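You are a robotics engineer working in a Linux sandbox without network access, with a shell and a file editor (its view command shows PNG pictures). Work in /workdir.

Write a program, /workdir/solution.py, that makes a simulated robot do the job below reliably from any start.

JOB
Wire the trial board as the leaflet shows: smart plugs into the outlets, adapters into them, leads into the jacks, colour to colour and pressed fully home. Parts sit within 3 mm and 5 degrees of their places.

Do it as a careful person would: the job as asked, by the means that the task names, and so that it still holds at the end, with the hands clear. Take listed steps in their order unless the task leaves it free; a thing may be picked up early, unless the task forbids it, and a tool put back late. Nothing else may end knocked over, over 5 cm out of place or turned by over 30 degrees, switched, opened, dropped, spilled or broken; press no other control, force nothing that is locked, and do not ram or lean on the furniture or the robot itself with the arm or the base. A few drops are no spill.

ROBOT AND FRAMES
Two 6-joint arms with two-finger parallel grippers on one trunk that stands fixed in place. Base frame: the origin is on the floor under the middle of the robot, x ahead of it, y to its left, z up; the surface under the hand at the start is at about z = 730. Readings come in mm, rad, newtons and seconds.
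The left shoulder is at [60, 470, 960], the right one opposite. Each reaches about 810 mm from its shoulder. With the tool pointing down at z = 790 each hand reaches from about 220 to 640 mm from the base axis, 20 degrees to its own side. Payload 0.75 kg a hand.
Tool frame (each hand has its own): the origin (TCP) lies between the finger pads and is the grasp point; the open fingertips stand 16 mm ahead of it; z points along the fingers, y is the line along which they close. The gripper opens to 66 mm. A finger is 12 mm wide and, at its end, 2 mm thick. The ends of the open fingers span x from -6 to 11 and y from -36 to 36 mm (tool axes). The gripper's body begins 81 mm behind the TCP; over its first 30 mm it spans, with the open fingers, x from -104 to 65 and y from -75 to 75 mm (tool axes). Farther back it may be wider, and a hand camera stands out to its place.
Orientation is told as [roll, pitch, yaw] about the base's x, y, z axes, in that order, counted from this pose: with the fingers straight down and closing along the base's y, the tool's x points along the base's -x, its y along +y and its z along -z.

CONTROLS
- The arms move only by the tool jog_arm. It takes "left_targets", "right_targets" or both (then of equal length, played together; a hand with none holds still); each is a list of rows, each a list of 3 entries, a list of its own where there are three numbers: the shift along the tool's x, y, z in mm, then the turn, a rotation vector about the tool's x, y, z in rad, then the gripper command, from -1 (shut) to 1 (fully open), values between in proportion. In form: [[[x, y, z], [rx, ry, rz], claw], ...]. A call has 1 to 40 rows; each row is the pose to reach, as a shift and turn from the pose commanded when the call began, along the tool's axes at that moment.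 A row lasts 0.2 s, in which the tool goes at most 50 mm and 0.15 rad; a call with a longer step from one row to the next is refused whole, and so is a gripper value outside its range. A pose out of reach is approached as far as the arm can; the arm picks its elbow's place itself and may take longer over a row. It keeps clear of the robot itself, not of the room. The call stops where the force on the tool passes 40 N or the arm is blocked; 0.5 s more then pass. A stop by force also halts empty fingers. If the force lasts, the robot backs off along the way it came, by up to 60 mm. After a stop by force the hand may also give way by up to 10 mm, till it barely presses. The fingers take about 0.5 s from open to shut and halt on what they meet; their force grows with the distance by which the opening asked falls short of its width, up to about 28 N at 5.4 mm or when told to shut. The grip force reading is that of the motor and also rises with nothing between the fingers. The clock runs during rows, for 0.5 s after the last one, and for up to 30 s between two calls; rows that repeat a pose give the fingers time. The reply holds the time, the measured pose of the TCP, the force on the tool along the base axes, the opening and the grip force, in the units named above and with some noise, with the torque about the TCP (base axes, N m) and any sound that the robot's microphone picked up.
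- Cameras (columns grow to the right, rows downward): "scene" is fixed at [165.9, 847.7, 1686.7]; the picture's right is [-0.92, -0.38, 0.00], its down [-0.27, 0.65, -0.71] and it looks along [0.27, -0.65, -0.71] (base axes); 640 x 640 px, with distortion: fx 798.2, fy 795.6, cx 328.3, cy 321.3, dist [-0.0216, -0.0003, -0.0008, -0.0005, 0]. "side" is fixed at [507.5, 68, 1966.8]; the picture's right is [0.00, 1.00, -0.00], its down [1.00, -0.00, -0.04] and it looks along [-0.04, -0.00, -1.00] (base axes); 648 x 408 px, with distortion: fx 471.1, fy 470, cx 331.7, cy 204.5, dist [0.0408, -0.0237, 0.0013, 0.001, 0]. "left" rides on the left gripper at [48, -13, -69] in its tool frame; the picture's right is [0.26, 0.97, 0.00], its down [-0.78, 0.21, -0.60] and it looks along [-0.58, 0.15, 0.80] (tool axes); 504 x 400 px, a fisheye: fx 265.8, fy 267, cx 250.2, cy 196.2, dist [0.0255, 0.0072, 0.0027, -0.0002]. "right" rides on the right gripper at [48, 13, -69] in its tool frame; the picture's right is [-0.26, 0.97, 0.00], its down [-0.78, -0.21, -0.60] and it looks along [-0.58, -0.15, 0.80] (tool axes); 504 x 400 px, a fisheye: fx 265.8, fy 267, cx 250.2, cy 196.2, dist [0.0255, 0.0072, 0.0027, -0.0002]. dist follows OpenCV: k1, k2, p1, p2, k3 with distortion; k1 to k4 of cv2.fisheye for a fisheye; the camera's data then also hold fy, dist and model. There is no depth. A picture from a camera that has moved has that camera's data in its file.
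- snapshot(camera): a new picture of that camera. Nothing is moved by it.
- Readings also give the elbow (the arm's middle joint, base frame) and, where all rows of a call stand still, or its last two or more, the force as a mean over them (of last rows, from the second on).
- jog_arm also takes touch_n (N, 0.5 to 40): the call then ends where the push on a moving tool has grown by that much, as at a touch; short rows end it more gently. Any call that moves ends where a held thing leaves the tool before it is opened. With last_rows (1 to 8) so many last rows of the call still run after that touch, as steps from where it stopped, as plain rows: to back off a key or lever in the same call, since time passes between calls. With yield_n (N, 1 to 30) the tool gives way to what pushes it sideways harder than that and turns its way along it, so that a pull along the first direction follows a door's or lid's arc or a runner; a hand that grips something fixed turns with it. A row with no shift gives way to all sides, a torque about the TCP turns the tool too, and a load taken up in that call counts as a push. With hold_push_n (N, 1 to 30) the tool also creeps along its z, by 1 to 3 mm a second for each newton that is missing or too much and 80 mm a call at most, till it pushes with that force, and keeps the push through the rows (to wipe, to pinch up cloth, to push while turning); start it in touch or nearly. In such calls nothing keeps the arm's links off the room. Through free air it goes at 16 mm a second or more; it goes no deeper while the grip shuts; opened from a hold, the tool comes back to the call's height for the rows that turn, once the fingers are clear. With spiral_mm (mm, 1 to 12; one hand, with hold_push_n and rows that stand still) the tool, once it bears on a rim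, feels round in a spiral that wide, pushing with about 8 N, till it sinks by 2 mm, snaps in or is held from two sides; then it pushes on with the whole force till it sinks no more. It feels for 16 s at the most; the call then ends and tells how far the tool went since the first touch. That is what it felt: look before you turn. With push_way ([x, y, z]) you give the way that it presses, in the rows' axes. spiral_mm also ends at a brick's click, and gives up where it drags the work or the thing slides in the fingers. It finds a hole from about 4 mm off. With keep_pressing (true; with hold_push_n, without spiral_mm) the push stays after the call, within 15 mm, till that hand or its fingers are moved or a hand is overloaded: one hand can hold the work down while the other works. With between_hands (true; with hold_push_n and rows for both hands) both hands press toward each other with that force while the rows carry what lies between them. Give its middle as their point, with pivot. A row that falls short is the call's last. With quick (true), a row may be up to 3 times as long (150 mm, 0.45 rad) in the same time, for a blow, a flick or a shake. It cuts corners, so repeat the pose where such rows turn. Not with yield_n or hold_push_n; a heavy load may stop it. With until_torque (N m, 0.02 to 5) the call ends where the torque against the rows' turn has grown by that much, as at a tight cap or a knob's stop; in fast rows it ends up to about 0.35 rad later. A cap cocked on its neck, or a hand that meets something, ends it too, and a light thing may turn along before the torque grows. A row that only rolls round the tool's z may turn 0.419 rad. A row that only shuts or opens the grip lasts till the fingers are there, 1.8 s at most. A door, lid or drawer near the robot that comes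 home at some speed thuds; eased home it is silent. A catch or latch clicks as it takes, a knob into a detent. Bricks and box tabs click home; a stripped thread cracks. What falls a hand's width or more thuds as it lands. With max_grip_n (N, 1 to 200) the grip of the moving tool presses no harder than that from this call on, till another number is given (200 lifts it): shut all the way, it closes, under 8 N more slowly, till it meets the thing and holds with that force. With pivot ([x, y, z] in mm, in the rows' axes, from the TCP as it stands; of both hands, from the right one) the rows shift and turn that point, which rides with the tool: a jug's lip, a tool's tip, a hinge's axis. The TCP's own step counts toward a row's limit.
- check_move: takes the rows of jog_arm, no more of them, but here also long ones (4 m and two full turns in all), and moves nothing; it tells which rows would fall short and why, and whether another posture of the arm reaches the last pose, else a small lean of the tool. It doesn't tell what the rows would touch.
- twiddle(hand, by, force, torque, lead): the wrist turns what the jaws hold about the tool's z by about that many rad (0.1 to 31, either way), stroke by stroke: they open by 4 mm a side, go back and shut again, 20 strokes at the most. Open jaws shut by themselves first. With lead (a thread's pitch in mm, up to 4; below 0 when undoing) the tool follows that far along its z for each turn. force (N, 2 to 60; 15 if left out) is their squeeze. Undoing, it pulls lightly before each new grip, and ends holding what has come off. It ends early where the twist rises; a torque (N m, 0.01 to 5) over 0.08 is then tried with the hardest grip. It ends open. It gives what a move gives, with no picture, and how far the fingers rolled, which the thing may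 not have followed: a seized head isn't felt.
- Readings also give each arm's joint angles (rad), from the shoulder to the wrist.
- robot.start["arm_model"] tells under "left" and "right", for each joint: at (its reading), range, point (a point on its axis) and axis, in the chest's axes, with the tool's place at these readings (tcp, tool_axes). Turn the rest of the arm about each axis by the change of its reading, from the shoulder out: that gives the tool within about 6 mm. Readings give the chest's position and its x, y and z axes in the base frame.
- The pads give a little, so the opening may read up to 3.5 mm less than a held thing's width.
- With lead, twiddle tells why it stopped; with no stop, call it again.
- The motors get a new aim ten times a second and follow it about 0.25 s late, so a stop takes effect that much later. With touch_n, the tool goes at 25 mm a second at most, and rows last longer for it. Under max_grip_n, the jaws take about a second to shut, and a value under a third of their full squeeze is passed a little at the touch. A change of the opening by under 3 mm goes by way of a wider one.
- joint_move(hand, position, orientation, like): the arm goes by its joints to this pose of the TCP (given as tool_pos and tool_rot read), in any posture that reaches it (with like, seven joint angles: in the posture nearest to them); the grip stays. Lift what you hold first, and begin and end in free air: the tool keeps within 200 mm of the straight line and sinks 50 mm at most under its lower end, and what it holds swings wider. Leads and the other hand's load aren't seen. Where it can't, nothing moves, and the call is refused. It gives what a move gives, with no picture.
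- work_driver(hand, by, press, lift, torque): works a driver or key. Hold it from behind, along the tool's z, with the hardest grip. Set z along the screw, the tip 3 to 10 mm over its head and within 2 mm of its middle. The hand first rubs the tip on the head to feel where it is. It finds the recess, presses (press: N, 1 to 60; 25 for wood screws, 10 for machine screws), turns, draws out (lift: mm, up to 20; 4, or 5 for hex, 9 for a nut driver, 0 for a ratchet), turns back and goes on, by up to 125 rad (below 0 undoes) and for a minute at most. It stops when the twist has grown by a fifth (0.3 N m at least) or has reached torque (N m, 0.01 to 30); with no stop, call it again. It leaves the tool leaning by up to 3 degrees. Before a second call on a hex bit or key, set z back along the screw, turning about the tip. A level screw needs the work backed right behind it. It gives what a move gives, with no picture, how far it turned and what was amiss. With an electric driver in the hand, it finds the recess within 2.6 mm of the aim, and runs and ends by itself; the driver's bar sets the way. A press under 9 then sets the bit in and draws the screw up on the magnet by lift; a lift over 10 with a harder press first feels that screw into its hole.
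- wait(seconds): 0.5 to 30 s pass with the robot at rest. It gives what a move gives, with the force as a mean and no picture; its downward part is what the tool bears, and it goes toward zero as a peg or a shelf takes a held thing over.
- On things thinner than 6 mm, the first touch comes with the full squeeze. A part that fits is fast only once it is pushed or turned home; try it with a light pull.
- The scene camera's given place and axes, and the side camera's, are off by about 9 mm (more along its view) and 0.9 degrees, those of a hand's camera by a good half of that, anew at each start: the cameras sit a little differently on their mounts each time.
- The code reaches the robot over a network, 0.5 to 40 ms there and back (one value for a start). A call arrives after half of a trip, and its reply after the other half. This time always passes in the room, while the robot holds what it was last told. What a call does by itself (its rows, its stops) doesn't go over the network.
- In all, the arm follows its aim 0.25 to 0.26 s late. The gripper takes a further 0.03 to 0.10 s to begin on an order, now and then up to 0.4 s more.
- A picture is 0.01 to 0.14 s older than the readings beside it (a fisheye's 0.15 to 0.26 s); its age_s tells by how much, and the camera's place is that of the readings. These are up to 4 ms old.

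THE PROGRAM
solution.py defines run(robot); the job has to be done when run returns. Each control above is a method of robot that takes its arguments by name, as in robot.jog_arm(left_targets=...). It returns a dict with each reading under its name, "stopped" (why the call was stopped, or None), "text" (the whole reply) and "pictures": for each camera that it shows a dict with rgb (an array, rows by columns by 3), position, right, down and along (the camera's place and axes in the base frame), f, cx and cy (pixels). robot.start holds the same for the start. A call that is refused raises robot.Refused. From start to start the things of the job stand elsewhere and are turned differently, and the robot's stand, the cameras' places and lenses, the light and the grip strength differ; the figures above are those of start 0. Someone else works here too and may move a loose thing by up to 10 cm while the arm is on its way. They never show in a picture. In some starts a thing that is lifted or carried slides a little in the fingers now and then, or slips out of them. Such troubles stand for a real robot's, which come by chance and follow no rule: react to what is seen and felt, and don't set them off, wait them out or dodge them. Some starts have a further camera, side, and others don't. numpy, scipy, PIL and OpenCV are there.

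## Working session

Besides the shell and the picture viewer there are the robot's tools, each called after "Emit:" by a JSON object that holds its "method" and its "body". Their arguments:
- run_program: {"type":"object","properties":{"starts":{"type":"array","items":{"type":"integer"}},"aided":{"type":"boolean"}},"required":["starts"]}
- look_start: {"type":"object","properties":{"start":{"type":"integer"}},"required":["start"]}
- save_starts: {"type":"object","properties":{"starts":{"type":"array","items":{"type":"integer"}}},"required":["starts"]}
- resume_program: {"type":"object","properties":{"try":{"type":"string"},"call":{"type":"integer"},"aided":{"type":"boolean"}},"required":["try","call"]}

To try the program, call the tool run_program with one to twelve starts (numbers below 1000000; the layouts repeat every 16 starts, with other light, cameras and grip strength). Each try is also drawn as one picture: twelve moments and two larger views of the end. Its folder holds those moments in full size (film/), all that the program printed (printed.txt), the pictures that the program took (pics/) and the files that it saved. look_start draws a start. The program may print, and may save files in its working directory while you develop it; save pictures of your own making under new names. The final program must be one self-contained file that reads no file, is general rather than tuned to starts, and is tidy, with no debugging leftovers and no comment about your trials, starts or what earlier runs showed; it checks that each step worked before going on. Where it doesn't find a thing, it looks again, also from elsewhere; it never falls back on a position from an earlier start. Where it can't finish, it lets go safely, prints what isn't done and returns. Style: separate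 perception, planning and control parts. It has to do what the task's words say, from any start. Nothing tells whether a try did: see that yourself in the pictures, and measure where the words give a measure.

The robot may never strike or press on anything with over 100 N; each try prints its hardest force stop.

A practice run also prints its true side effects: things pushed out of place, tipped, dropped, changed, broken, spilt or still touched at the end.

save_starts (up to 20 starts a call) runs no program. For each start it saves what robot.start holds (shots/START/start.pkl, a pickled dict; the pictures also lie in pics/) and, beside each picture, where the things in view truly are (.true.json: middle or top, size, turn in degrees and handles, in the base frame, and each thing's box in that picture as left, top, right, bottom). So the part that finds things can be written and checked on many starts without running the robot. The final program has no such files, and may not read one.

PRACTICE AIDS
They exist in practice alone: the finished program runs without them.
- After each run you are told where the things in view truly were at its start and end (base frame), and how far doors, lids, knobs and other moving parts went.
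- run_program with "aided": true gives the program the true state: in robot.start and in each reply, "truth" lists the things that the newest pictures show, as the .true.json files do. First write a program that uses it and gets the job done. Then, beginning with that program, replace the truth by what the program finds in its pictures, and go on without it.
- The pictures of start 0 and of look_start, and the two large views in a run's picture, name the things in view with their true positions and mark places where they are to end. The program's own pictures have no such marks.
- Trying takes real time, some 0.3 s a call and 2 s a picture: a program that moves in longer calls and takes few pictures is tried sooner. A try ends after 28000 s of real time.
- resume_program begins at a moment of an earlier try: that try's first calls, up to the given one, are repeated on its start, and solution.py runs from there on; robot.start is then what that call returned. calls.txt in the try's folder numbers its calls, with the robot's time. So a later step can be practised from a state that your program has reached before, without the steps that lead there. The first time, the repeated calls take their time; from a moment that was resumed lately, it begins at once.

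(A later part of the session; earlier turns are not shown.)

```bash
cd /workdir && cat src/m_job.py
```

```text
# =============================================================================
# The job
# =============================================================================

class Job:
    # Where a hand looks from: x, y toward its own side, z, pitch, yaw toward its own side.
    BOARD_VIEWS = ((390, 110, 930, 0, 0), (430, 90, 870, 25, -15))
    TABLE_VIEWS = ((340, 300, 920, 5, 0), (480, 320, 900, 20, 0), (340, 170, 920, 0, -20), (400, 430, 900, 10, 25),
                   (560, 230, 920, 25, -10), (330, 60, 900, -20, 0), (330, 330, 900, -25, 0), (560, 450, 920, 25, 10))
    ORDER = ([(SMART_PLUG, colour) for colour in COLOURS] + [(ADAPTER, colour) for colour in COLOURS]
             + [(BARREL_PLUG, colour) for colour in ("blue", "green", "red")])
    FLUSH = 0.8  # a gap (mm) that no more pressing is spent on

    def __init__(self, robot):
        self.world = World(robot.start)
        self.hands = {name: Hand(robot, name, self.world) for name in HANDS}
        self.plans = {}
        self.check_views = {}

    def call(self, name):
        """Hands the table over to one arm."""
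        for hand in self.hands.values():
            if hand.name != name:
                hand.park()
        return self.hands[name]

    # ---- finding ----------------------------------------------------------------

    def look_from(self, name, tool):
        """A view from this pose, or None where the hand can't get there."""
        try:
            hand = self.call(name)
            hand.arm.open_to(66)
            hand.travel(tool, 42.0)
        except Trouble as trouble:
            print(trouble)
            return None
        picture = hand.eye.snapshot()
        if hand.eye.mount_count < 200 and hand.arm.gap > 64.5:
            hand.eye.measure_mount(picture)
        view = View(hand.eye, picture, hand.arm.gap)
        fit = self.world.sight_board(view)
        if fit:
            hand.eye.measure_glare(fit)
        return view

    def lookouts(self, name, places):
        side = self.hands[name].side
        return [(name, looking_pose((x, y * side, z), pitch, yaw * side)) for x, y, z, pitch, yaw in places]

    def survey(self):
        world = self.world
        for hand in self.hands.values():
            hand.arm.rebase()
        for name, kinds in (("left", (ADAPTER, BARREL_PLUG)), ("right", (SMART_PLUG,))):
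            for lookout in self.lookouts(name, self.BOARD_VIEWS):
                self.look_from(*lookout)
            for lookout in self.lookouts(name, self.TABLE_VIEWS):
                unsure = [p for p in world.parts if p.kind in kinds and not p.sure]
                view = self.look_from(*lookout) if unsure or world.board is None else None
                if view:
                    world.search(view, unsure)
        if world.board is None:
            raise Missing("the board is not to be found")

    def locate(self, part):
        """Searches for a part and its fellows: round its last place, then all over the table."""
        world = self.world
        fellows = [p for p in world.parts if p.kind is part.kind and not p.plugged]
        last = apply(part.pose, part.kind.middle) if part.pose is not None else np.array([400.0, 0, 0])
        by_socket = norm(last - (world.board @ part.socket())[:3, 3]) < 60
        last[2] = last[2] if by_socket else TABLE_Z + 20
        for fellow in fellows:
            fellow.merit = 0.0

        def search(lookouts, done):
            for lookout in lookouts:
                view = None if done() else self.look_from(*lookout)
                if view and by_socket:
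                    world.find_in_socket(view, part)
                if view and not part.plugged:
                    world.search(view, fellows, part)

        search(viewpoints(world, last), lambda: part.sure)
        for name in HANDS if last[1] > 0 else HANDS[::-1]:
            search(self.lookouts(name, self.BOARD_VIEWS[:1] + self.TABLE_VIEWS), lambda: part.merit)
        if not part.merit:
            raise Missing("the %s is not to be found" % part.name)
        search(viewpoints(world, apply(part.pose, part.kind.middle)), lambda: part.sure)
        self.plans.clear()

    # ---- taking and leaving -----------------------------------------------------

    def pick(self, part, name, grasp, width):
        hand, world = self.call(name), self.world

        def target(back=0.0):
            return part.kind.levelled(part.pose) @ grasp @ shift(z=-back)

        hand.arm.open_to(width + SPARE_OPENING)
        part.pose = world.place_of(part)
        planned = part.pose
        hand.travel(target(APPROACH))
        world.measure(hand.look(), part, 8, 5)
        distance, angle = separation(*map(part.kind.levelled, (planned, part.pose)))
        if distance > 20 or angle > 15 * DEG:
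            raise Trouble("the %s has moved" % part.name)
        part.failed_grasps.append((name, grasp))
        hand.home_in(target(APPROACH), target(25), 2.0, 2)
        world.measure(hand.look(), part, 3, 2)
        hand.glide(target(), 5)
        hand.take(part, width)
        if not hand.gripping:
            hand.let_go()
            raise Trouble("the fingers did not close on the %s" % part.name)
        if not part.plugged:
            hand.slide(28 * EZ, 5)
        self.check_load(hand, settled=False)
        part.failed_grasps.pop()

    def check_load(self, hand, settled=True):
        """Measures how the part lies in the fingers; returns the view."""
        if not hand.gripping:
            raise Trouble("the %s is not in the hand" % hand.load.name)
        view = hand.look()
        hand.grasp = self.world.measure_grasp(view, hand.load, hand.grasp, hand.askew, settled)
        return view

    def put_down(self, hand, station):
        part = hand.load
        hand.travel(moved_by(station, 25 * EZ) @ unrolled(part.kind, hand.grasp))
        self.check_load(hand)
        hand.glide(station @ unrolled(part.kind, hand.grasp), 4)
        hand.let_go()
        part.pose = station
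        self.world.measure(hand.look(), part, 5, 20 if part.kind.rolls else 5)

    def lay_aside(self, hand):
        """Leaves the held part on the bare table, however it sits in the fingers."""
        part = hand.load
        tool = laying_pose(self.world, part, hand.model, hand.tool, hand.outline())
        hand.travel(moved_by(tool, 30 * EZ))
        hand.glide(tool, 4)
        part.lose()
        hand.let_go()

    # ---- plugging in ------------------------------------------------------------

    def sight_socket(self, hand, strained=False):
        """Looks at the held part and its socket together; returns the socket's pose and the part's pose in it."""
        part, view = hand.load, self.check_load(hand)
        socket = self.world.measure_socket(view, part, [(part.shape, view.tool @ inv(hand.grasp))], strained)
        return socket, inv(socket) @ view.tool @ inv(hand.grasp)

    def enter(self, hand):
        """Gets the prongs into the mouth of the socket; returns the socket's pose."""
        part, kind = hand.load, hand.load.kind
        aside = np.zeros(3)

        def before(socket, distance):
            return socket @ shift(*(aside - (kind.prong + distance) * kind.way)) @ hand.grasp

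        hand.travel(before(self.world.board @ part.socket(), 18))
        socket, _ = self.sight_socket(hand)
        for attempt in range(5):
            for distance in (5, 3, 3, 3)[attempt > 0:]:
                hand.home_in(before(socket, 18), before(socket, distance), 0.8, 3)
                socket, lie = self.sight_socket(hand)
                miss, distance = kind.tip(lie)
                if norm(miss - aside) < 0.75 and distance < 6:
                    break
            hand.slide((distance + 6.5) * socket[:3, :3] @ kind.way, 2)
            _, lie = self.sight_socket(hand, True)
            if kind.entered(lie):
                part.plugged, part.lie = True, lie
                return socket
            aside = np.clip(aside - 0.5 * kind.tip(lie)[0], -2, 2)
        raise Trouble("the %s does not enter its socket" % part.name)

    def press_home(self, hand, socket):
        """Pushes harder and harder, righting the part as it leans, till it has snapped in and lies flush."""
        part, kind, grasp = hand.load, hand.load.kind, hand.grasp
        way, snaps = socket[:3, :3] @ kind.way, hand.arm.snaps
        lean, boost = np.zeros(3), 0.0
        part.pushes += 1
        try:
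            for force in kind.forces:
                former_gap = kind.gap(part.lie)
                hand.press(socket @ pose(rot_exp(lean)) @ grasp, way, force + boost)
                part.lie = self.sight_socket(hand, True)[1]
                gap, tilt = kind.gap(part.lie), rot_log(part.lie[:3, :3])
                stuck_level = former_gap - gap < 0.15 and kind.seated(part.lie) and norm(tilt) < DEG
                if (hand.arm.snaps > snaps or part.snapped) and (gap < self.FLUSH or stuck_level):
                    break
                lean = np.clip(lean - 0.7 * tilt, -3 * DEG, 3 * DEG)
                if not kind.rolls:
                    boost = np.clip(boost + 0.7 * (force + 2 - hand.arm.force[2]), -5, 14)
            hand.press(socket @ part.lie @ hand.grasp, way, 0)
        finally:
            part.snapped |= hand.arm.snaps > snaps

    def check_seat(self, hand, part):
        self.check_views[part] = hand.name, hand.tool
        self.world.measure_lie(hand.look(), part)

    def insert(self, hand):
        part = hand.load
        socket = self.sight_socket(hand)[0] if part.plugged else self.enter(hand)
        self.press_home(hand, socket)
        hand.let_go()
        self.check_seat(hand, part)

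    # ---- the whole --------------------------------------------------------------

    def plan(self, part, choose):
        """Asks the plain plan for a choice and, where that has none, the one that may turn the part any way."""
        for anyhow in (False, True):
            if (part, anyhow) not in self.plans:
                self.plans[part, anyhow] = GraspPlan(self.world, part, anyhow)
            try:
                return choose(self.plans[part, anyhow])
            except Trouble:
                if anyhow:
                    raise

    def holder_of(self, part):
        return next((hand for hand in self.hands.values() if hand.load is part), None)

    def carry(self, hand):
        """Takes the held part to its socket, or to a place where it can be gripped anew."""
        part = hand.load
        station = None if part.plugged else self.plan(part, lambda plan: plan.next_stop(hand.name, hand.grasp, hand.width))
        if part.kind is ADAPTER and not part.plugged:
            for tool in lead_detour(self.world, part, hand.tool)[:None if station is None else -1]:
                hand.travel(within_reach(hand.model.linkage, tool))
        if station is None:
            self.insert(hand)
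        else:
            self.put_down(hand, station)

    def advance(self, part):
        """Takes a part one step toward its socket."""
        hand = self.holder_of(part)
        if hand:
            self.carry(hand)
        elif not part.merit:
            self.locate(part)
        else:
            try:
                choice = self.plan(part, lambda plan: plan.pick(self.world.place_of(part)))
            except Trouble:
                part.lose()
                raise
            self.pick(part, *choice)

    def recover(self, part, trouble, again):
        """Brings the hands into a known state after a step has gone wrong, maybe again and again."""
        hand = self.holder_of(part)
        if hand and part.plugged:
            if not isinstance(trouble, Blocked):
                hand.press(hand.tool, self.world.board[:3, :3] @ part.kind.way, 0)
            hand.let_go()
            self.check_seat(hand, part)
        elif hand:
            hand.arm.grip(0)
            if hand.gripping:
                hand.draw_back(20)
                if again:
                    self.lay_aside(hand)
            else:
                part.lose()
                hand.let_go()
        elif isinstance(trouble, Blocked):
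            part.merit = part.merit if part.plugged else 0.0
            for hand in self.hands.values():
                if hand.tool[2, 3] < 880:
                    hand.draw_back(30)

    def install(self, part):
        searches = failures = part.pushes = 0
        for _ in range(36):
            if part.done or searches > 1 or part.pushes > 4:
                break
            try:
                self.advance(part)
                failures = 0
            except Trouble as trouble:
                print(trouble)
                searches += isinstance(trouble, Missing)
                failures += 1
                try:
                    self.recover(part, trouble, failures > 2)
                except Trouble as further:
                    print(further)
        if not part.done:
            raise Trouble("the %s could not be plugged in" % part.name)

    def inspect(self):
        """Looks over the wired board, and closely at what seems amiss; an adapter's seat tells its smart plug's too."""
        world = self.world
        for kind in (BARREL_PLUG, ADAPTER):
            parts = [part for part in world.parts if part.kind is kind]
            middle = np.mean([apply(world.place_of(part), kind.middle) for part in parts], 0)
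            tool = looking_pose(middle, 25) @ shift(z=-90)
            name = min(HANDS, key=lambda name: posture_cost(self.hands[name].model, tool))
            for part in world.doubtful(self.look_from(name, tool), parts):
                if part in self.check_views and world.doubtful(self.look_from(*self.check_views[part]), [part]):
                    part.seated = False

    def work(self):
        for _ in range(3):
            for kind, colour in self.ORDER:
                part, barrel = self.world.part(kind, colour), self.world.part(BARREL_PLUG, colour)
                if not part.done:
                    self.install(part)
                    if kind is ADAPTER and not barrel.plugged:
                        barrel.lose()
            self.inspect()
            if all(part.done for part in self.world.parts):
                return

    def leave(self):
        """Empties the hands and takes them away."""
        for hand in self.hands.values():
            try:
                if hand.load:
                    hand.let_go() if hand.load.plugged else self.lay_aside(hand)
                hand.park()
            except Trouble as trouble:
                print(trouble)


def run(robot):
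    job = Job(robot)
    try:
        job.survey()
        job.work()
    except Trouble as trouble:
        print(trouble)
    job.leave()
    undone = [part.name for part in job.world.parts if not part.done]
    print("Not done: " + ", ".join(undone) if undone else "Done: all nine plugs are seated.")
```

```bash
cd /workdir && cat src/k_arm.py src/l_hand.py src/c_models.py
```

```text
# =============================================================================
# Control: one soft arm, in the angles of its own readings
# =============================================================================

class Arm:
    """Friction makes each joint trail its command by an amount that depends on the way it last went.

    The commands lead by that amount; what is still missing is learnt as a trim.
    """

    ROW_SHIFT, ROW_TURN = 45.0, 0.14
    RUN_UP = np.array([0.004, 0.012, 0.012, 0.006, 0.006, 0.006])
    STIFFNESS = np.array([260.0, 260.0, 210.0, 40.0, 40.0, 20.0])  # N m / rad

    def __init__(self, robot, hand, linkage):
        self.robot, self.hand, self.linkage = robot, hand, linkage
        self.claw = 1.0
        self.snaps = 0
        self.adrift = True
        self.trim = np.zeros((2, 6))
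        self.way = np.ones(6, int)
        self.take(robot.start)
        self.aim = self.angles
        self.command = self.pose

    def take(self, reply):
        hand = self.hand
        self.pose = read_tool_pose(reply, hand)
        self.angles = self.linkage.solve(self.pose)
        self.posture = list(reply[hand + "_joint angles"])
        self.force = np.array(reply[hand + "_force"], float)
        self.gap = reply[hand + "_finger_gap"]
        self.snaps += any("heard" in line and ("snap" in line or "click" in line) for line in reply["text"].splitlines())

    def lead(self, angles, way):
        """Command minus reading of each joint while it goes down (way 0) or up (way 1)."""
        stretch = norm(self.linkage.to_wrist(self.linkage.forward(angles))[:2]) / 500
        usual = np.array([[-0.002, -0.046 * stretch, -0.014, -0.003, -0.002, -0.002],
                          [0.002, -0.006 * stretch, 0.002, 0.001, 0.002, 0.002]])
        return (usual + self.trim)[way, np.arange(6)]

    def rebase(self):
        """Makes the commanded pose known; the hand has to be in free air."""
        goal = self.linkage.forward(self.angles + self.lead(self.angles, self.way))
        orientation = Rotation.from_matrix(goal[:3, :3] @ TOOL_DOWN).as_euler("xyz")
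        try:
            self.take(self.robot.joint_move(hand=self.hand, position=goal[:3, 3].tolist(),
                                            orientation=orientation.tolist(), like=self.posture))
            self.command, self.aim, self.adrift = goal, self.angles, False
        except self.robot.Refused:
            pass

    def send(self, commands):
        """Plays commanded poses; raises Blocked where the robot stops or falls short."""
        rows, last = [], self.command
        for command in commands:
            distance, angle = separation(last, command)
            count = int(max(distance / self.ROW_SHIFT, angle / self.ROW_TURN)) + 1
            rows += [blend(last, command, (i + 1) / count) for i in range(count)]
            last = command
        for first in range(0, len(rows), 40):
            batch = rows[first:first + 40]
            twists = [pose_twist(inv(self.command) @ row) for row in batch]
            targets = [[t[:3].tolist(), t[3:].tolist(), self.claw] for t in twists]
            try:
                reply = self.robot.jog_arm(**{self.hand + "_targets": targets})
            except self.robot.Refused as refusal:
                self.aim = self.angles
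                raise Blocked(str(refusal))
            self.take(reply)
            self.command = batch[-1]
            if reply["stopped"] or "out of reach" in reply["text"]:
                self.command, self.aim, self.adrift = self.pose, self.angles, True
                raise Blocked(reply["stopped"] or "the %s arm fell short" % self.hand)

    def commands(self, path, pace):
        """Commanded poses that take the joints through the path, about 'pace' mm to a row."""
        commands, last = [], self.aim
        for goal in path:
            distance, angle = separation(self.linkage.forward(last), self.linkage.forward(goal))
            count = int(max(distance / pace, max(angle, np.abs(goal - last).max()) / min(0.12, pace / 200))) + 1
            self.way = np.where(np.abs(goal - last) > 0.001, goal > last, self.way).astype(int)
            for angles in np.linspace(last, goal, count + 1)[1:]:
                commands.append(self.linkage.forward(angles + self.lead(angles, self.way)))
            last = goal
        self.aim = last
        return commands

    def move(self, path, pace=35.0):
        commands = self.commands(path, pace)
        self.send(commands + commands[-1:])

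    def home_in(self, before, goal, within, tries=4):
        """Comes to the goal from the side of 'before', again and again, till the reading is right there."""
        run_up = np.where(goal >= before, 1, -1) * np.maximum(np.abs(goal - before), self.RUN_UP)
        for _ in range(tries):
            commands = self.commands([goal - run_up], 15) + self.commands([goal], 5)
            self.send(commands + commands[-1:])
            self.trim[self.way, np.arange(6)] += np.clip(goal - self.angles, -0.02, 0.02)
            self.trim = np.clip(self.trim, -0.04, 0.04)
            distance, angle = separation(self.pose, self.linkage.forward(goal))
            if distance + 40 * angle < within:
                break

    def press(self, way, force):
        """Leads the joints beyond the aim by what it takes to push along this way (base axes) and no other."""
        push, jacobian = self.linkage.forward(self.aim)[:3, :3].T @ way, self.linkage.jacobian(self.aim)
        motion = np.linalg.lstsq(jacobian, np.r_[push, 0, 0, 0], rcond=None)[0]
        self.way = np.where(np.abs(motion) > 2e-4, motion > 0, self.way).astype(int)
        torques = 1e-3 * force * push @ jacobian[:3]
        command = self.linkage.forward(self.aim + self.lead(self.aim, self.way) + torques / self.STIFFNESS)
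        count = int(separation(self.command, command)[0] / 3) + 1
        self.send([blend(self.command, command, min((i + 1) / count, 1)) for i in range(count + 1)])

    def open_to(self, gap):
        """Sets the opening for the moves to come."""
        self.claw = float(np.clip(gap / 33 - 1, -1, 1))

    def grip(self, gap):
        self.open_to(gap)
        self.send([self.command] * 3)


class Hand:
    """An arm with its camera and its load, moved by true poses of the tool."""

    def __init__(self, robot, name, world):
        self.name, self.world = name, world
        self.side = 1 if name == "left" else -1
        self.model = world.calibration.arms[name]
        self.arm = Arm(robot, name, self.model.linkage)
        self.eye = Eye(robot, name, self.model)
        self.load = None
        self.grasp = np.eye(4)
        self.width = 0.0

    @property
    def tool(self):
        return self.model.tool(self.arm.angles)

    @property
    def gripping(self):
        return abs(self.arm.gap - self.width) < 4.5

    @property
    def askew(self):
        """Whether the fingers hold a plug by its edges."""
        return self.load.kind.rolls and self.arm.gap > self.width - 0.4

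    def look(self):
        return self.eye.look(self.arm.gap)

    def outline(self):
        """Points on the hand and its load, in the tool's axes."""
        points = hand_points(max(self.arm.gap, 33 * (self.arm.claw + 1)))
        return np.r_[points, apply(inv(self.grasp), self.load.kind.outline)] if self.load else points

    def angles_for(self, tool):
        angles, linkage = self.model.angles(tool), self.model.linkage
        if linkage.spare_reach(tool) < 1.5 or (angles < linkage.limits[0]).any() or (angles > linkage.limits[1]).any():
            raise Trouble("a pose is out of the %s arm's reach" % self.name)
        return angles

    def travel(self, tool, pace=35.0):
        """Goes to a pose by a path that keeps clear of all that is known."""
        path = [self.angles_for(tool)]
        if self.world.board is not None:
            path = route(self.model, Obstacles(self.world, leads=True), self.outline(), self.arm.aim, path[0])
        self.arm.move(path, pace)
        if self.arm.adrift:
            self.arm.rebase()

    def glide(self, tool, pace=8.0):
        """Goes to a pose on a straight line."""
        start = self.model.tool(self.arm.aim)
        count = int(separation(start, tool)[0] / 20) + 1
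        self.arm.move([self.angles_for(blend(start, tool, (i + 1) / count)) for i in range(count)], pace)

    def slide(self, step, pace=8.0):
        """Goes on from its aim by a step along the base axes."""
        self.glide(moved_by(self.model.tool(self.arm.aim), step), pace)

    def home_in(self, before, tool, within, tries):
        self.arm.home_in(self.angles_for(before), self.angles_for(tool), within, tries)

    def press(self, tool, way, force):
        self.arm.aim = self.angles_for(tool)
        self.arm.press(way, force)

    def draw_back(self, distance):
        self.glide(within_reach(self.model.linkage, self.model.tool(self.arm.aim) @ shift(z=-distance)))

    def take(self, part, width):
        self.arm.grip(0)
        self.load, self.width, part.held = part, width, True
        self.grasp = inv(part.pose if self.askew else part.kind.levelled(part.pose)) @ self.tool

    def let_go(self):
        """Opens the fingers and draws them back."""
        part, self.load = self.load, None
        part.pose, part.held = self.tool @ inv(self.grasp), False
        self.arm.grip(max(self.width, self.arm.gap) + SPARE_OPENING)
        self.draw_back(APPROACH)

    def park(self):
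        parked = looking_pose((330, 430 * self.side, 970), 0)
        if separation(self.tool, parked)[0] > 30:
            self.travel(parked, 42.0)


# =============================================================================
# Models of the things. Blades point down and barrel tips along +x; a plug's
# origin is where it bears on its socket, and a socket's origin is that point too.
# =============================================================================

TABLE_Z = 730.0
OUTLETS = {colour: shift(0, y, 40.0) for colour, y in zip(("blue", "red", "green"), (-65, 0, 65))}
ADAPTER_SEAT = shift(-0.9, 0, 37.5)  # in the smart plug's axes
JACKS = {colour: shift(-4.75, y, 40.6) for colour, y in zip(("blue", "green", "red"), (-124, -174, -224))}


def slots(x, y, z):
    return [decal(span(x, 4.5), span(y - 6.35, 2.2), z, "hole"), decal(span(x, 5.3), span(y + 6.35, 2.2), z, "hole")]


def board_shape():
    """The board, about the point of the table that lies under its middle outlet."""
    solids = [block((-50, 59.3), (-264.7, 109.5), (0, 11.4), "wood"),
              block(span(0, 35.2), span(0, 96.5), (11.4, 17.9), "slate", 3, rims=(0,)),
              block((7.3, 51.8), (-247.4, -100.7), (11.4, 60.3), "grey", rims=(1,))]
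    for colour in COLOURS:
        y = OUTLETS[colour][1, 3]
        solids += [block(span(0, 33.9), span(y, 29.8), (17.9, 39), "white", 2.7, rims=(1,)),
                   decal((-46.9, -37.3), span(y, 24), 11.4, colour)] + slots(0, y, 39)
        x, y = JACKS[colour][:2, 3]
        solids += [block((x, 7.3), span(y, 15.55), span(41.2, 15.45), colour),
                   loft(circle(x + 0.1, y, 41.3, 4.1), circle(x - 0.05, y, 41.3, 4.1), "hole", (1,), False, True)]
    return Shape(solids, 2.5)


def blades():
    return [block(span(0, 3.2), span(y, 0.75), (-16, 0), "metal", rims=(), sides=False) for y in (-6.35, 6.35)]


def banded_case(xs, half_width, levels, radius, proud, bevel, material, colour):
    """A rounded case with a bevelled top and a coloured band that stands a little proud of it."""
    ys, wider = span(0, half_width), np.array([-1, 1])
    cap = [rectangle(xs, ys, levels[2], radius), rectangle(xs, ys, levels[3] - bevel, radius),
           rectangle(xs - bevel * wider, ys - bevel * wider, levels[3], radius - bevel)]
    lines = list(zip(cap[0], cap[1])) + [line for rim in cap for line in zip(rim, np.roll(rim, 1, 0))]
    return [block(xs, ys, levels[:2], material, radius),
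            block(xs + proud * wider, ys + proud * wider, levels[1:3], colour, radius + proud),
            Solid(np.concatenate(cap), material, lines)]


def smart_plug_solids(colour):
    return (banded_case((-36, 26), 17.95, (0.1, 3.9, 29, 36), 4.7, 0.05, 0.2, "white", colour) + slots(0, 0, 36)
            + [decal((-32.2, -23.9), span(0, 9.05), 36, "button", 2)] + blades())


def adapter_solids(colour):
    return (banded_case((-35.5, 19.8), 15.35, (0.4, 4.65, 25.8, 32), 3.6, 0.2, 1.4, "black", colour)
            + [decal((-29.7, 6.6), span(0, 12), 32, colour),
               loft(circle(-35.7, 0, 19.05, 4), circle(-46.5, 0, 19.05, 1.95), "black", (0,))] + blades())


def barrel_plug_solids(colour):
    sections = [rectangle(span(0, 6.5), span(0, 6.5), x, 1.9)[:, [2, 0, 1]] for x in (-27.3, 0)]
    return [loft(*sections, colour), loft(circle(-27.3, 0, 0, 4.3), circle(-37.8, 0, 0, 2.4), colour, (1,)),
            loft(circle(0, 0, 0, 2.85), circle(9.7, 0, 0, 2.85), "metal", (), False),
            loft(circle(-37.8, 0, 0, 1.45), circle(-42, 0, 0, 1.45), "black", ())]


def box_points(box, counts=(3, 3, 3)):
    return np.stack(np.meshgrid(*map(np.linspace, box[0], box[1], counts)), -1).reshape(-1, 3)


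def headed(poses, degrees):
    """Each of the poses turned about the upright by each of the angles."""
    return np.array([turn(EZ, angle * DEG) @ T for T in poses for angle in degrees])


class Kind:
    """One sort of plug.

    case: its box without prongs; way, prong: direction and length of the push into its socket;
    forces: the pushes (N) with which it is pressed home, one after the other;
    rests: the directions, in its own axes, that point down when it is laid on the table; falls: others that may;
    pinches: closing axes, each with the point that comes to 'pad' in the tool's axes;
    holder: the block that it stands in.
    """

    def __init__(self, name, solids, case, way, prong, forces, rests, falls, pinches, pad, holder=None):
        self.name, self.way, self.prong, self.forces, self.pinches = name, way, prong, forces, pinches
        self.rolls = bool(way[0])
        self.shapes = {colour: Shape(solids(colour), 1.5) for colour in COLOURS}
        self.pad = np.array(pad, float)
        self.case = np.array(case, float).T
        self.middle = self.case.mean(0)
        self.bulk = np.array([self.shapes["red"].low, self.shapes["red"].high])
        self.outline = np.r_[box_points(self.case), [prong * way]]
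        self.holder = holder and Shape([block(*holder, (-21, 0), "brown", rims=(), sides=False)])
        self.rests, self.falls = ([self.resting(unit(np.array(down, float))) for down in downs] for downs in (rests, falls))
        self.lying_poses = headed(self.rests + self.falls, range(0, 360, 15))
        self.leaning_poses = headed([self.resting(down) for down in unit(box_points([[-1] * 3, [1] * 3], (4, 4, 4)))], range(0, 360, 20))
        self.usual_poses = headed([shift(-self.middle[0], 0, TABLE_Z + 21)], range(-60, 61, 12)) if holder else self.lying_poses

    def resting(self, down):
        """Pose on the table with the case's middle over the base frame's origin."""
        axis = np.cross(down, -EZ) if abs(down[2]) < 0.999 else EY
        T = turn(unit(axis), np.arccos(-down[2])) @ shift(*-self.middle)
        return shift(z=TABLE_Z - apply(T, self.shapes["red"].corners)[:, 2].min()) @ T

    def righted(self, T):
        """Of the poses that look like this one, the most upright."""
        quarters = range(4 if self.rolls else 1)
        return max((T @ turn(EX, quarter * 90 * DEG) for quarter in quarters), key=lambda T: T[2, 2])

    def levelled(self, T):
        """The pose without its roll, for a plug that may be gripped however it has rolled."""
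        return T @ turn(EX, -np.arctan2(T[2, 1], T[2, 2])) if self.rolls else T

    def grounded(self, T):
        """The pose brought right onto the table, if it is nearly there."""
        height = apply(T, self.shapes["red"].corners)[:, 2].min() - TABLE_Z
        return shift(z=-height) @ T if height < 7 else T

    def tip(self, lie):
        """For a pose in the socket's axes: the offset of the prongs' tip across the mouth, and its distance from it."""
        point = apply(lie, self.prong * self.way)
        return point - (point @ self.way) * self.way, -point @ self.way

    def entered(self, lie):
        miss, distance = self.tip(lie)
        return distance < -1.7 and norm(miss) < 5

    def gap(self, lie):
        """How far it is from being home."""
        return -lie[:3, 3] @ self.way

    def seated(self, lie):
        return self.gap(lie) < 1.6 and norm(rot_log(self.levelled(lie)[:3, :3])) < 4 * DEG


SMART_PLUG = Kind("smart plug", smart_plug_solids, ((-36, 26), (-18, 18), (0, 36)), -EZ, 16, (13, 19, 23, 25, 25, 27, 27),
                  [(16, 0, -22), (-16, 0, -32)], [EY, -EY, EZ, EX, -EX],
                  [(EY, (0, 0, 18)), (EY, (-20, 0, 20)), (EZ, (-17, 0, 18))], (3, 0, 8), (span(0, 45), span(0, 35)))
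ADAPTER = Kind("adapter", adapter_solids, ((-35.7, 20), (-15.5, 15.5), (0, 32)), -EZ, 13.7, (13, 19, 23, 25, 25, 27),
               [(16, 0, -16.5), (-16, 0, -31.5)], [EY, -EY, EZ, EX],
               [(EY, (0, 0, 16)), (EY, (-12, 0, 18)), (EY, (-24, 0, 20)), (EY, (-30, 0, 25)), (EY, (-35, 0, 29)), (EZ, (-17, 0, 16))],
               (3, 0, 8), (span(0, 30), span(0, 42)))
BARREL_PLUG = Kind("barrel plug", barrel_plug_solids, ((-27.3, 0), (-6.5, 6.5), (-6.5, 6.5)), EX, 9.7, (4, 8, 12, 16, 19, 22),
                   [-EZ], [(0, 1, -2), (0, -1, -2)], [(EY, (-15, 0, 2.5))], (3, 0, 12.5))
KINDS = (SMART_PLUG, ADAPTER, BARREL_PLUG)


def finger_solids(side, gap):
    """One finger in the tool's axes: a wedge, its knuckle and its root."""
    def place(points):
        return (np.array(points, float) + (0, gap / 2, 0)) * (1, side, 1)

    tip = place([(8.2, 0, 18), (-0.8, 0, 18), (8.2, 1, 18), (-0.8, 1, 18)])
    heel = place([(19.4, 4.7, -35), (-25.8, 6.2, -49.4), (19.4, 21.7, -35), (-25.8, 24, -49.4)])
    root = place([(x, y, -55) for x in (-24.3, 19.3) for y in (6.6, 24.3)])
    lines = [(tip[0], tip[1]), (tip[1], 0.2 * tip[1] + 0.8 * heel[1]), (tip[2], 0.1 * tip[2] + 0.9 * heel[2])]
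    angles = np.arange(12) * np.pi / 6
    knuckle = [place([(19.7 + 9.5 * np.cos(a), y, -46 + 9.5 * np.sin(a)) for a in angles]) for y in (5.5, 24)]
    return [Solid(np.r_[tip, heel, root], "finger", lines), loft(*knuckle, "finger", (), False),
            Solid(place([(x, y, z) for x in (-20.3, 19.3) for y in (6.6, 24.5) for z in (-81, -55)]), "finger")]


@lru_cache(maxsize=None)
def fingers_shape(gap):
    return Shape(finger_solids(1, gap) + finger_solids(-1, gap), 1.0)


BOARD = board_shape()
BOARD_BOXES = np.array([[(-50, -265, 0), (60, 110, 11.5)], [(-35, -96.5, 0), (35, 96.5, 39)],
                        [(7, -248, 0), (52, -100, 60.5)], [(-5, -240, 25), (8, -108, 57)]])
HANGING_LEAD = np.array([(-110, -12, -75), (-45, 12, 20)])
PLINTH = np.array([(-400, -900, 0), (185, 900, 835)])
```

```bash
cd /workdir && cat src/g_world.py
```

```text
# =============================================================================
# Perception: the things on the table
# =============================================================================

class Part:
    """One plug: where it was last seen, how well, and how far it has got."""

    def __init__(self, kind, colour):
        self.kind, self.colour = kind, colour
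        self.name = "%s %s" % (colour, kind.name)
        self.shape = kind.shapes[colour]
        self.pose = None
        self.merit = 0.0
        self.holder = None
        self.held = self.plugged = self.snapped = self.seated = False
        self.lie = np.eye(4)
        self.pushes = 0
        self.failed_grasps = []

    @property
    def sure(self):
        return self.merit >= (12 if self.kind is BARREL_PLUG else 22)

    @property
    def done(self):
        return self.plugged and self.seated and not self.held and (self.snapped or self.pushes > 1)

    @property
    def standing(self):
        return self.holder is not None and separation(self.holder, self.pose)[0] < 5

    def lose(self):
        self.plugged = self.snapped = self.seated = False
        self.merit = 0.0

    def socket(self):
        """Its seated pose in the board's axes."""
        if self.kind is BARREL_PLUG:
            return JACKS[self.colour]
        return OUTLETS[self.colour] @ ADAPTER_SEAT if self.kind is ADAPTER else OUTLETS[self.colour]


def flat_doubt(T, sideways, yaw, height=3.0, tilt=2.0):
    """Covariance, in its own axes, of a thing that may have slid and turned on a level face."""
    return carry_spread(spread((sideways, sideways, height), (tilt, tilt, yaw)), pose(None, T[:3, 3]), T)


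class Obstacles:
    """The table and the boxes on it."""

    def __init__(self, world, without=None, leads=False):
        boxes = [(np.eye(4), PLINTH)] + [(world.board, box) for box in BOARD_BOXES]
        for part in world.parts:
            place = world.place_of(part)
            if part.holder is not None:
                boxes.append((part.holder, np.array([part.kind.holder.low, part.kind.holder.high])))
            if part is not without and place is not None:
                boxes.append((place, part.kind.bulk))
                if leads and part.plugged and part.kind is ADAPTER:
                    boxes.append((place, HANGING_LEAD))
        self.boxes = [(inv(T @ shift(*box.mean(0))), (box[1] - box[0]) / 2) for T, box in boxes]

    def clearance(self, poses, points, table=True):
        """For each pose: the least distance of the points that ride with it from any obstacle."""
        places = (points @ np.swapaxes(poses[:, :3, :3], 1, 2) + poses[:, None, :3, 3]).astype(np.float32)
        least = places[..., 2].min(1) - TABLE_Z if table else np.full(len(poses), np.inf)
        for T, half in self.boxes:
            beyond = np.abs(places @ T[:3, :3].T.astype(np.float32) + T[:3, 3].astype(np.float32)) - half.astype(np.float32)
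            least = np.minimum(least, np.maximum(np.maximum(beyond[..., 0], beyond[..., 1]), beyond[..., 2]).min(1))
        return least

    def lower(self, poses, points, way):
        """The poses moved along a way till their points bear on something."""
        poses = poses.copy()
        for _ in range(10):
            poses[:, :3, 3] += (self.clearance(poses, points)[:, None] + 1) * way
        return poses


class World:
    """What is known about the board and the parts, and how a view adds to it."""

    WORKSPACE = np.array([[190, -680], [880, 680]])

    def __init__(self, start):
        self.calibration = Calibration(start)
        self.parts = [Part(kind, colour) for kind in KINDS for colour in COLOURS]

    @property
    def board(self):
        return self.calibration.board

    def part(self, kind, colour):
        return self.parts[3 * KINDS.index(kind) + COLOURS.index(colour)]

    def place_of(self, part):
        return None if part.held else self.board @ part.socket() @ part.lie if part.plugged else part.pose

    def bodies(self, without=(), board=True):
        """Shapes and poses of all that is known to be where it was seen."""
        bodies = [(BOARD, self.board)] if board and self.board is not None else []
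        bodies += [(p.shape, self.place_of(p)) for p in self.parts if p not in without and p.merit and not p.held]
        return bodies + [(p.kind.holder, p.holder) for p in self.parts if p.holder is not None and p.merit]

    # ---- things whose place is roughly known ------------------------------------

    def guess_board(self, view):
        grid = np.array([shift(x, y, TABLE_Z) @ turn(EZ, yaw * DEG) for x in range(380, 661, 20)
                         for y in range(-160, 221, 25) for yaw in range(-30, 31, 10)])
        return grid[support(view.photo, view.camera, BOARD, grid)[0].argmax()]

    def sight_board(self, view, extra=(), strained=False):
        """Fits the board in a view and, unless the arm is under strain, refines the calibration with it."""
        if self.board is None:
            guess = self.guess_board(view)
            doubt = flat_doubt(guess, 15, 5) + carry_spread(self.calibration.tool_doubt(view.hand, view.angles), view.tool, guess)
        else:
            guess, doubt = self.board, 2 * self.calibration.board_doubt(view.hand, view.angles)
            doubt = doubt + strained * carry_spread(spread(2.5, 1), view.tool, guess)
        if support(view.photo, view.camera, BOARD, guess[None])[1][0] < 2500:
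            return None
        bodies = [(BOARD, guess), view.fingers, *extra] + self.bodies(board=False)
        fit = Fit(view.photo, view.camera, bodies, 0, doubt) if np.trace(doubt[:3, :3]) < 60 else None
        if not fit or fit.quality < 0.85:
            start = coarse_fit(view.photo, view.camera, BOARD, guess, doubt)
            wider = Fit(view.photo, view.camera, bodies, 0, doubt, start)
            fit = wider if not fit or wider.quality > fit.quality else fit
        if fit.quality < 0.65 or fit.count < 40 or fit.surprise > 40:
            return None
        if not strained:
            self.calibration.add(view.hand, view.angles, view.mount @ fit.view,
                                 np.linalg.inv(fit.information + np.linalg.inv(spread(30, 10))))
            view.place()
        return fit

    def fit_part(self, view, part, guess, doubt, coarse=False, standing=False, reaches=(9, 4, 3)):
        """Fits a part's edges; the fit's support tells whether the colour is right, its merit how telling it is."""
        start = coarse_fit(view.photo, view.camera, part.shape, guess, doubt, 300, 5) if coarse else guess
        others = [view.fingers] + self.bodies([part]) + ([(part.kind.holder, start)] if standing else [])
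        fit = Fit(view.photo, view.camera, [(part.shape, guess)] + others, 0, doubt, start, reaches)
        score, size = support(view.photo, view.camera, part.shape, fit.pose[None], part.colour)
        slack = 10 + 0.15 * support(view.photo, view.camera, part.shape, fit.pose[None])[1][0]
        fit.support = (score[0] + 0.4 * slack) / (size[0] + slack)
        fit.merit = fit.count * (fit.quality - 0.5) * np.clip(fit.support / 0.3, 0, 1)
        return fit

    def refit(self, view, part, guess, doubt, standing=False, rolled=False, least=0.62):
        """Fits a part near a guess, looking farther and farther; None where it isn't there."""
        guesses = [guess @ turn(EX, angle * DEG) for angle in ((0, 22, -22, 45) if rolled else (0,))]
        doubt = doubt + rolled * spread(0, (10, 0, 0))
        fits = [self.fit_part(view, part, guess, doubt, False, standing) for guess in guesses]
        for scale, enough in ((1, 0.88), (6, 0.72)):
            if max(fit.quality for fit in fits) < enough:
                fits += [self.fit_part(view, part, guess, scale * doubt, True, standing) for guess in guesses]
        best = max(fits, key=lambda fit: fit.merit * fit.quality ** 4 + 1e-3 * fit.quality)
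        return best if best.quality > least and best.support > 0 and best.count > 12 else None

    def measure(self, view, part, sideways, yaw):
        """Brings the pose of a lying part up to date."""
        kind, standing = part.kind, part.standing
        guess = part.pose if standing else kind.grounded(part.pose)
        fit = self.refit(view, part, guess, flat_doubt(guess, sideways, yaw, 3, 2), standing, kind.rolls)
        if not fit:
            part.lose()
            raise Trouble("the %s is not where it was" % part.name)
        part.pose, part.merit = kind.righted(fit.pose), max(fit.merit, 30)
        if standing:
            self.move_holder(part, fit.pose)

    def move_holder(self, part, place):
        """Notes where a part stands; if that is far from where it stood, the whole holder has gone along."""
        if part.holder is not None and separation(part.holder, place)[0] > 12:
            motion = shift(*place[:2, 3]) @ turn(EZ, heading(place) - heading(part.holder)) @ shift(*-part.holder[:2, 3])
            for other in self.parts:
                if other.kind is part.kind and other is not part and other.holder is not None and not (other.standing and other.sure):
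                    other.pose = motion @ other.pose if other.standing else other.pose
                    other.holder = motion @ other.holder
        part.holder = place

    def measure_grasp(self, view, part, grasp, rolled, settled):
        """The tool's pose in the axes of the part that it holds; a settled grasp is given up only on good grounds."""
        guess = view.tool @ inv(grasp)
        doubt = carry_spread(spread((3, 1, 3), (1.5, 5, 1.5)), view.tool @ shift(*part.kind.pad), guess)
        fit = self.fit_part(view, part, guess, doubt * (0.01 if part.kind.rolls else 0.1)) if settled else None
        if not fit or fit.quality < 0.85:
            anew = self.refit(view, part, guess, doubt, rolled=rolled, least=0.52)
            fit = anew if anew and (not fit or anew.quality > fit.quality + 0.1) else fit
        if not fit or fit.quality < 0.52 or fit.support < 0:
            raise Trouble("the %s is not to be seen in the hand" % part.name)
        return inv(part.kind.righted(fit.pose)) @ view.tool

    def measure_socket(self, view, part, extra=(), strained=False):
        fit = self.sight_board(view, extra, strained)
        if not fit:
            raise Trouble("the board is not to be seen")
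        return view.camera @ fit.view @ part.socket()

    def lie_in(self, view, part, socket):
        """The pose of a plugged part in its socket, or None where it isn't seen there."""
        doubt = spread(0.7 + 2 * np.abs(part.kind.way), 1.5) + part.kind.rolls * spread(0, (4, 0, 0))
        fit = self.refit(view, part, socket @ part.lie, doubt)
        lie = inv(socket) @ part.kind.righted(fit.pose) if fit else None
        return lie if fit and part.kind.entered(lie) else None

    def measure_lie(self, view, part):
        lie = self.lie_in(view, part, self.measure_socket(view, part))
        if lie is None:
            part.lose()
            raise Trouble("the %s is not in its socket" % part.name)
        part.lie, part.seated = lie, part.kind.seated(lie)
        part.pose = self.place_of(part)

    def doubtful(self, view, parts):
        """Those of the plugged parts that a view does not show to be seated."""
        fit = view and self.sight_board(view)
        lies = [self.lie_in(view, part, view.camera @ fit.view @ part.socket()) if fit else None for part in parts]
        return [part for part, lie in zip(parts, lies) if lie is None or not part.kind.seated(lie)]

    # ---- things whose place is unknown ------------------------------------------

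    def blobs(self, view, colour, without):
        """Ray and solid angle of each patch of a colour that no known thing accounts for."""
        known = view.photo.covered(view.camera, [body for body in self.bodies(without) if len(body[0].edge_points)])
        mask = ((view.photo.evidence()[MATERIALS.index(colour)] > 0.2) & ~known).astype(np.uint8)
        count, labels = cv2.connectedComponents(cv2.dilate(mask, np.ones((7, 7))))
        found = []
        for label in range(1, count):
            pixels = np.argwhere((labels == label) & (mask > 0))[:, ::-1]
            if len(pixels) >= 20:
                ray = view.camera[:3, :3] @ view.photo.lens.rays(pixels.mean(0))
                if ray[2] < -0.3:
                    found.append((ray, len(pixels) / view.photo.lens.focal[0] ** 2))
        return found

    def guesses(self, view, part, poses, ray, size, fallen):
        """Moves the poses so that the part's colour comes on a patch; returns the likely ones, best first."""
        points, normals, areas, materials = part.shape.skin()
        own = materials == MATERIALS.index(part.colour)
        shown = np.maximum(-(ray @ poses[:, :3, :3]) @ normals[own].T, 0) * areas[own] + 1e-6
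        offset = (poses[:, :3, :3] @ (shown @ points[own] / shown.sum(1)[:, None])[..., None])[..., 0]
        height = np.full(len(poses), TABLE_Z + 130) if fallen else offset[:, 2] + poses[:, 2, 3]
        poses = poses.copy()
        poses[:, :3, 3] = view.camera[:3, 3] + ((height - view.camera[2, 3]) / ray[2])[:, None] * ray - offset
        if fallen:
            poses = Obstacles(self, part).lower(poses, part.kind.outline, ray)
        share = size * norm(poses[:, :3, 3] + offset - view.camera[:3, 3]) ** 2 / shown.sum(1)
        inside = ((poses[:, :2, 3] > self.WORKSPACE[0]) & (poses[:, :2, 3] < self.WORKSPACE[1])).all(1)
        poses = poses[inside & (share > 0.25) & (share < 2.5)]
        score = support(view.photo, view.camera, part.shape, poses)[0] if len(poses) else np.zeros(0)
        return poses[np.argsort(-score)[:(score > 0).sum()]]

    def explain(self, view, part, ray, size, anyhow):
        """Fits of a part to a patch, each with whether it stands in its holder."""
        kind = part.kind
        families = [(kind.usual_poses, False, 6 if kind.rolls else 3)]
        if anyhow:
            families += [(kind.lying_poses, True, 7), (kind.leaning_poses, True, 5)]
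        finds = []
        for poses, fallen, count in families:
            tried, standing = [], bool(kind.holder) and not fallen
            for guess in self.guesses(view, part, poses, ray, size, fallen)[:300]:
                if len(tried) < count and all(separation(guess, other)[1] > (25 if kind.rolls else 40) * DEG for other in tried):
                    tried.append(guess)
                    doubt = flat_doubt(guess, 6, 10, 4, 10 if poses is kind.leaning_poses else 2) + kind.rolls * spread(0, (12, 0, 0))
                    finds.append((self.fit_part(view, part, guess, doubt, True, standing, (5, 3, 3)), part, standing))
            if any(fit.quality > 0.9 and fit.merit > 12 for fit, _, _ in finds):
                break
        return finds

    def find_in_socket(self, view, part):
        """Looks whether a lost part sticks in its socket, if only halfway."""
        kind, socket = part.kind, self.board @ part.socket()
        guess = socket @ shift(*(-0.3 * kind.prong * kind.way))
        if support(view.photo, view.camera, part.shape, guess[None])[1][0] > 300:
            fit = self.refit(view, part, guess, spread(4, 6), rolled=kind.rolls, least=0.8)
            if fit and fit.merit > 15 and kind.entered(inv(socket) @ fit.pose):
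                part.pose, part.merit, part.plugged = kind.righted(fit.pose), 30.0, True
                part.lie = inv(socket) @ part.pose

    def search(self, view, parts, anyhow=None):
        """Looks all over a view for these parts and keeps the best finds; one of them may lie anyhow."""
        for colour in COLOURS:
            wanted = [part for part in parts if part.colour == colour]
            for ray, size in self.blobs(view, colour, parts) if wanted else []:
                finds = [find for part in wanted for find in self.explain(view, part, ray, size, part is anyhow)]
                if finds:
                    fit, part, standing = max(finds, key=lambda find: find[0].merit)
                    if fit.quality > 0.68 and fit.support > 0.15 and fit.merit > max(part.merit, 4):
                        part.pose, part.merit = part.kind.righted(fit.pose), fit.merit
                        if standing:
                            self.move_holder(part, fit.pose)
```

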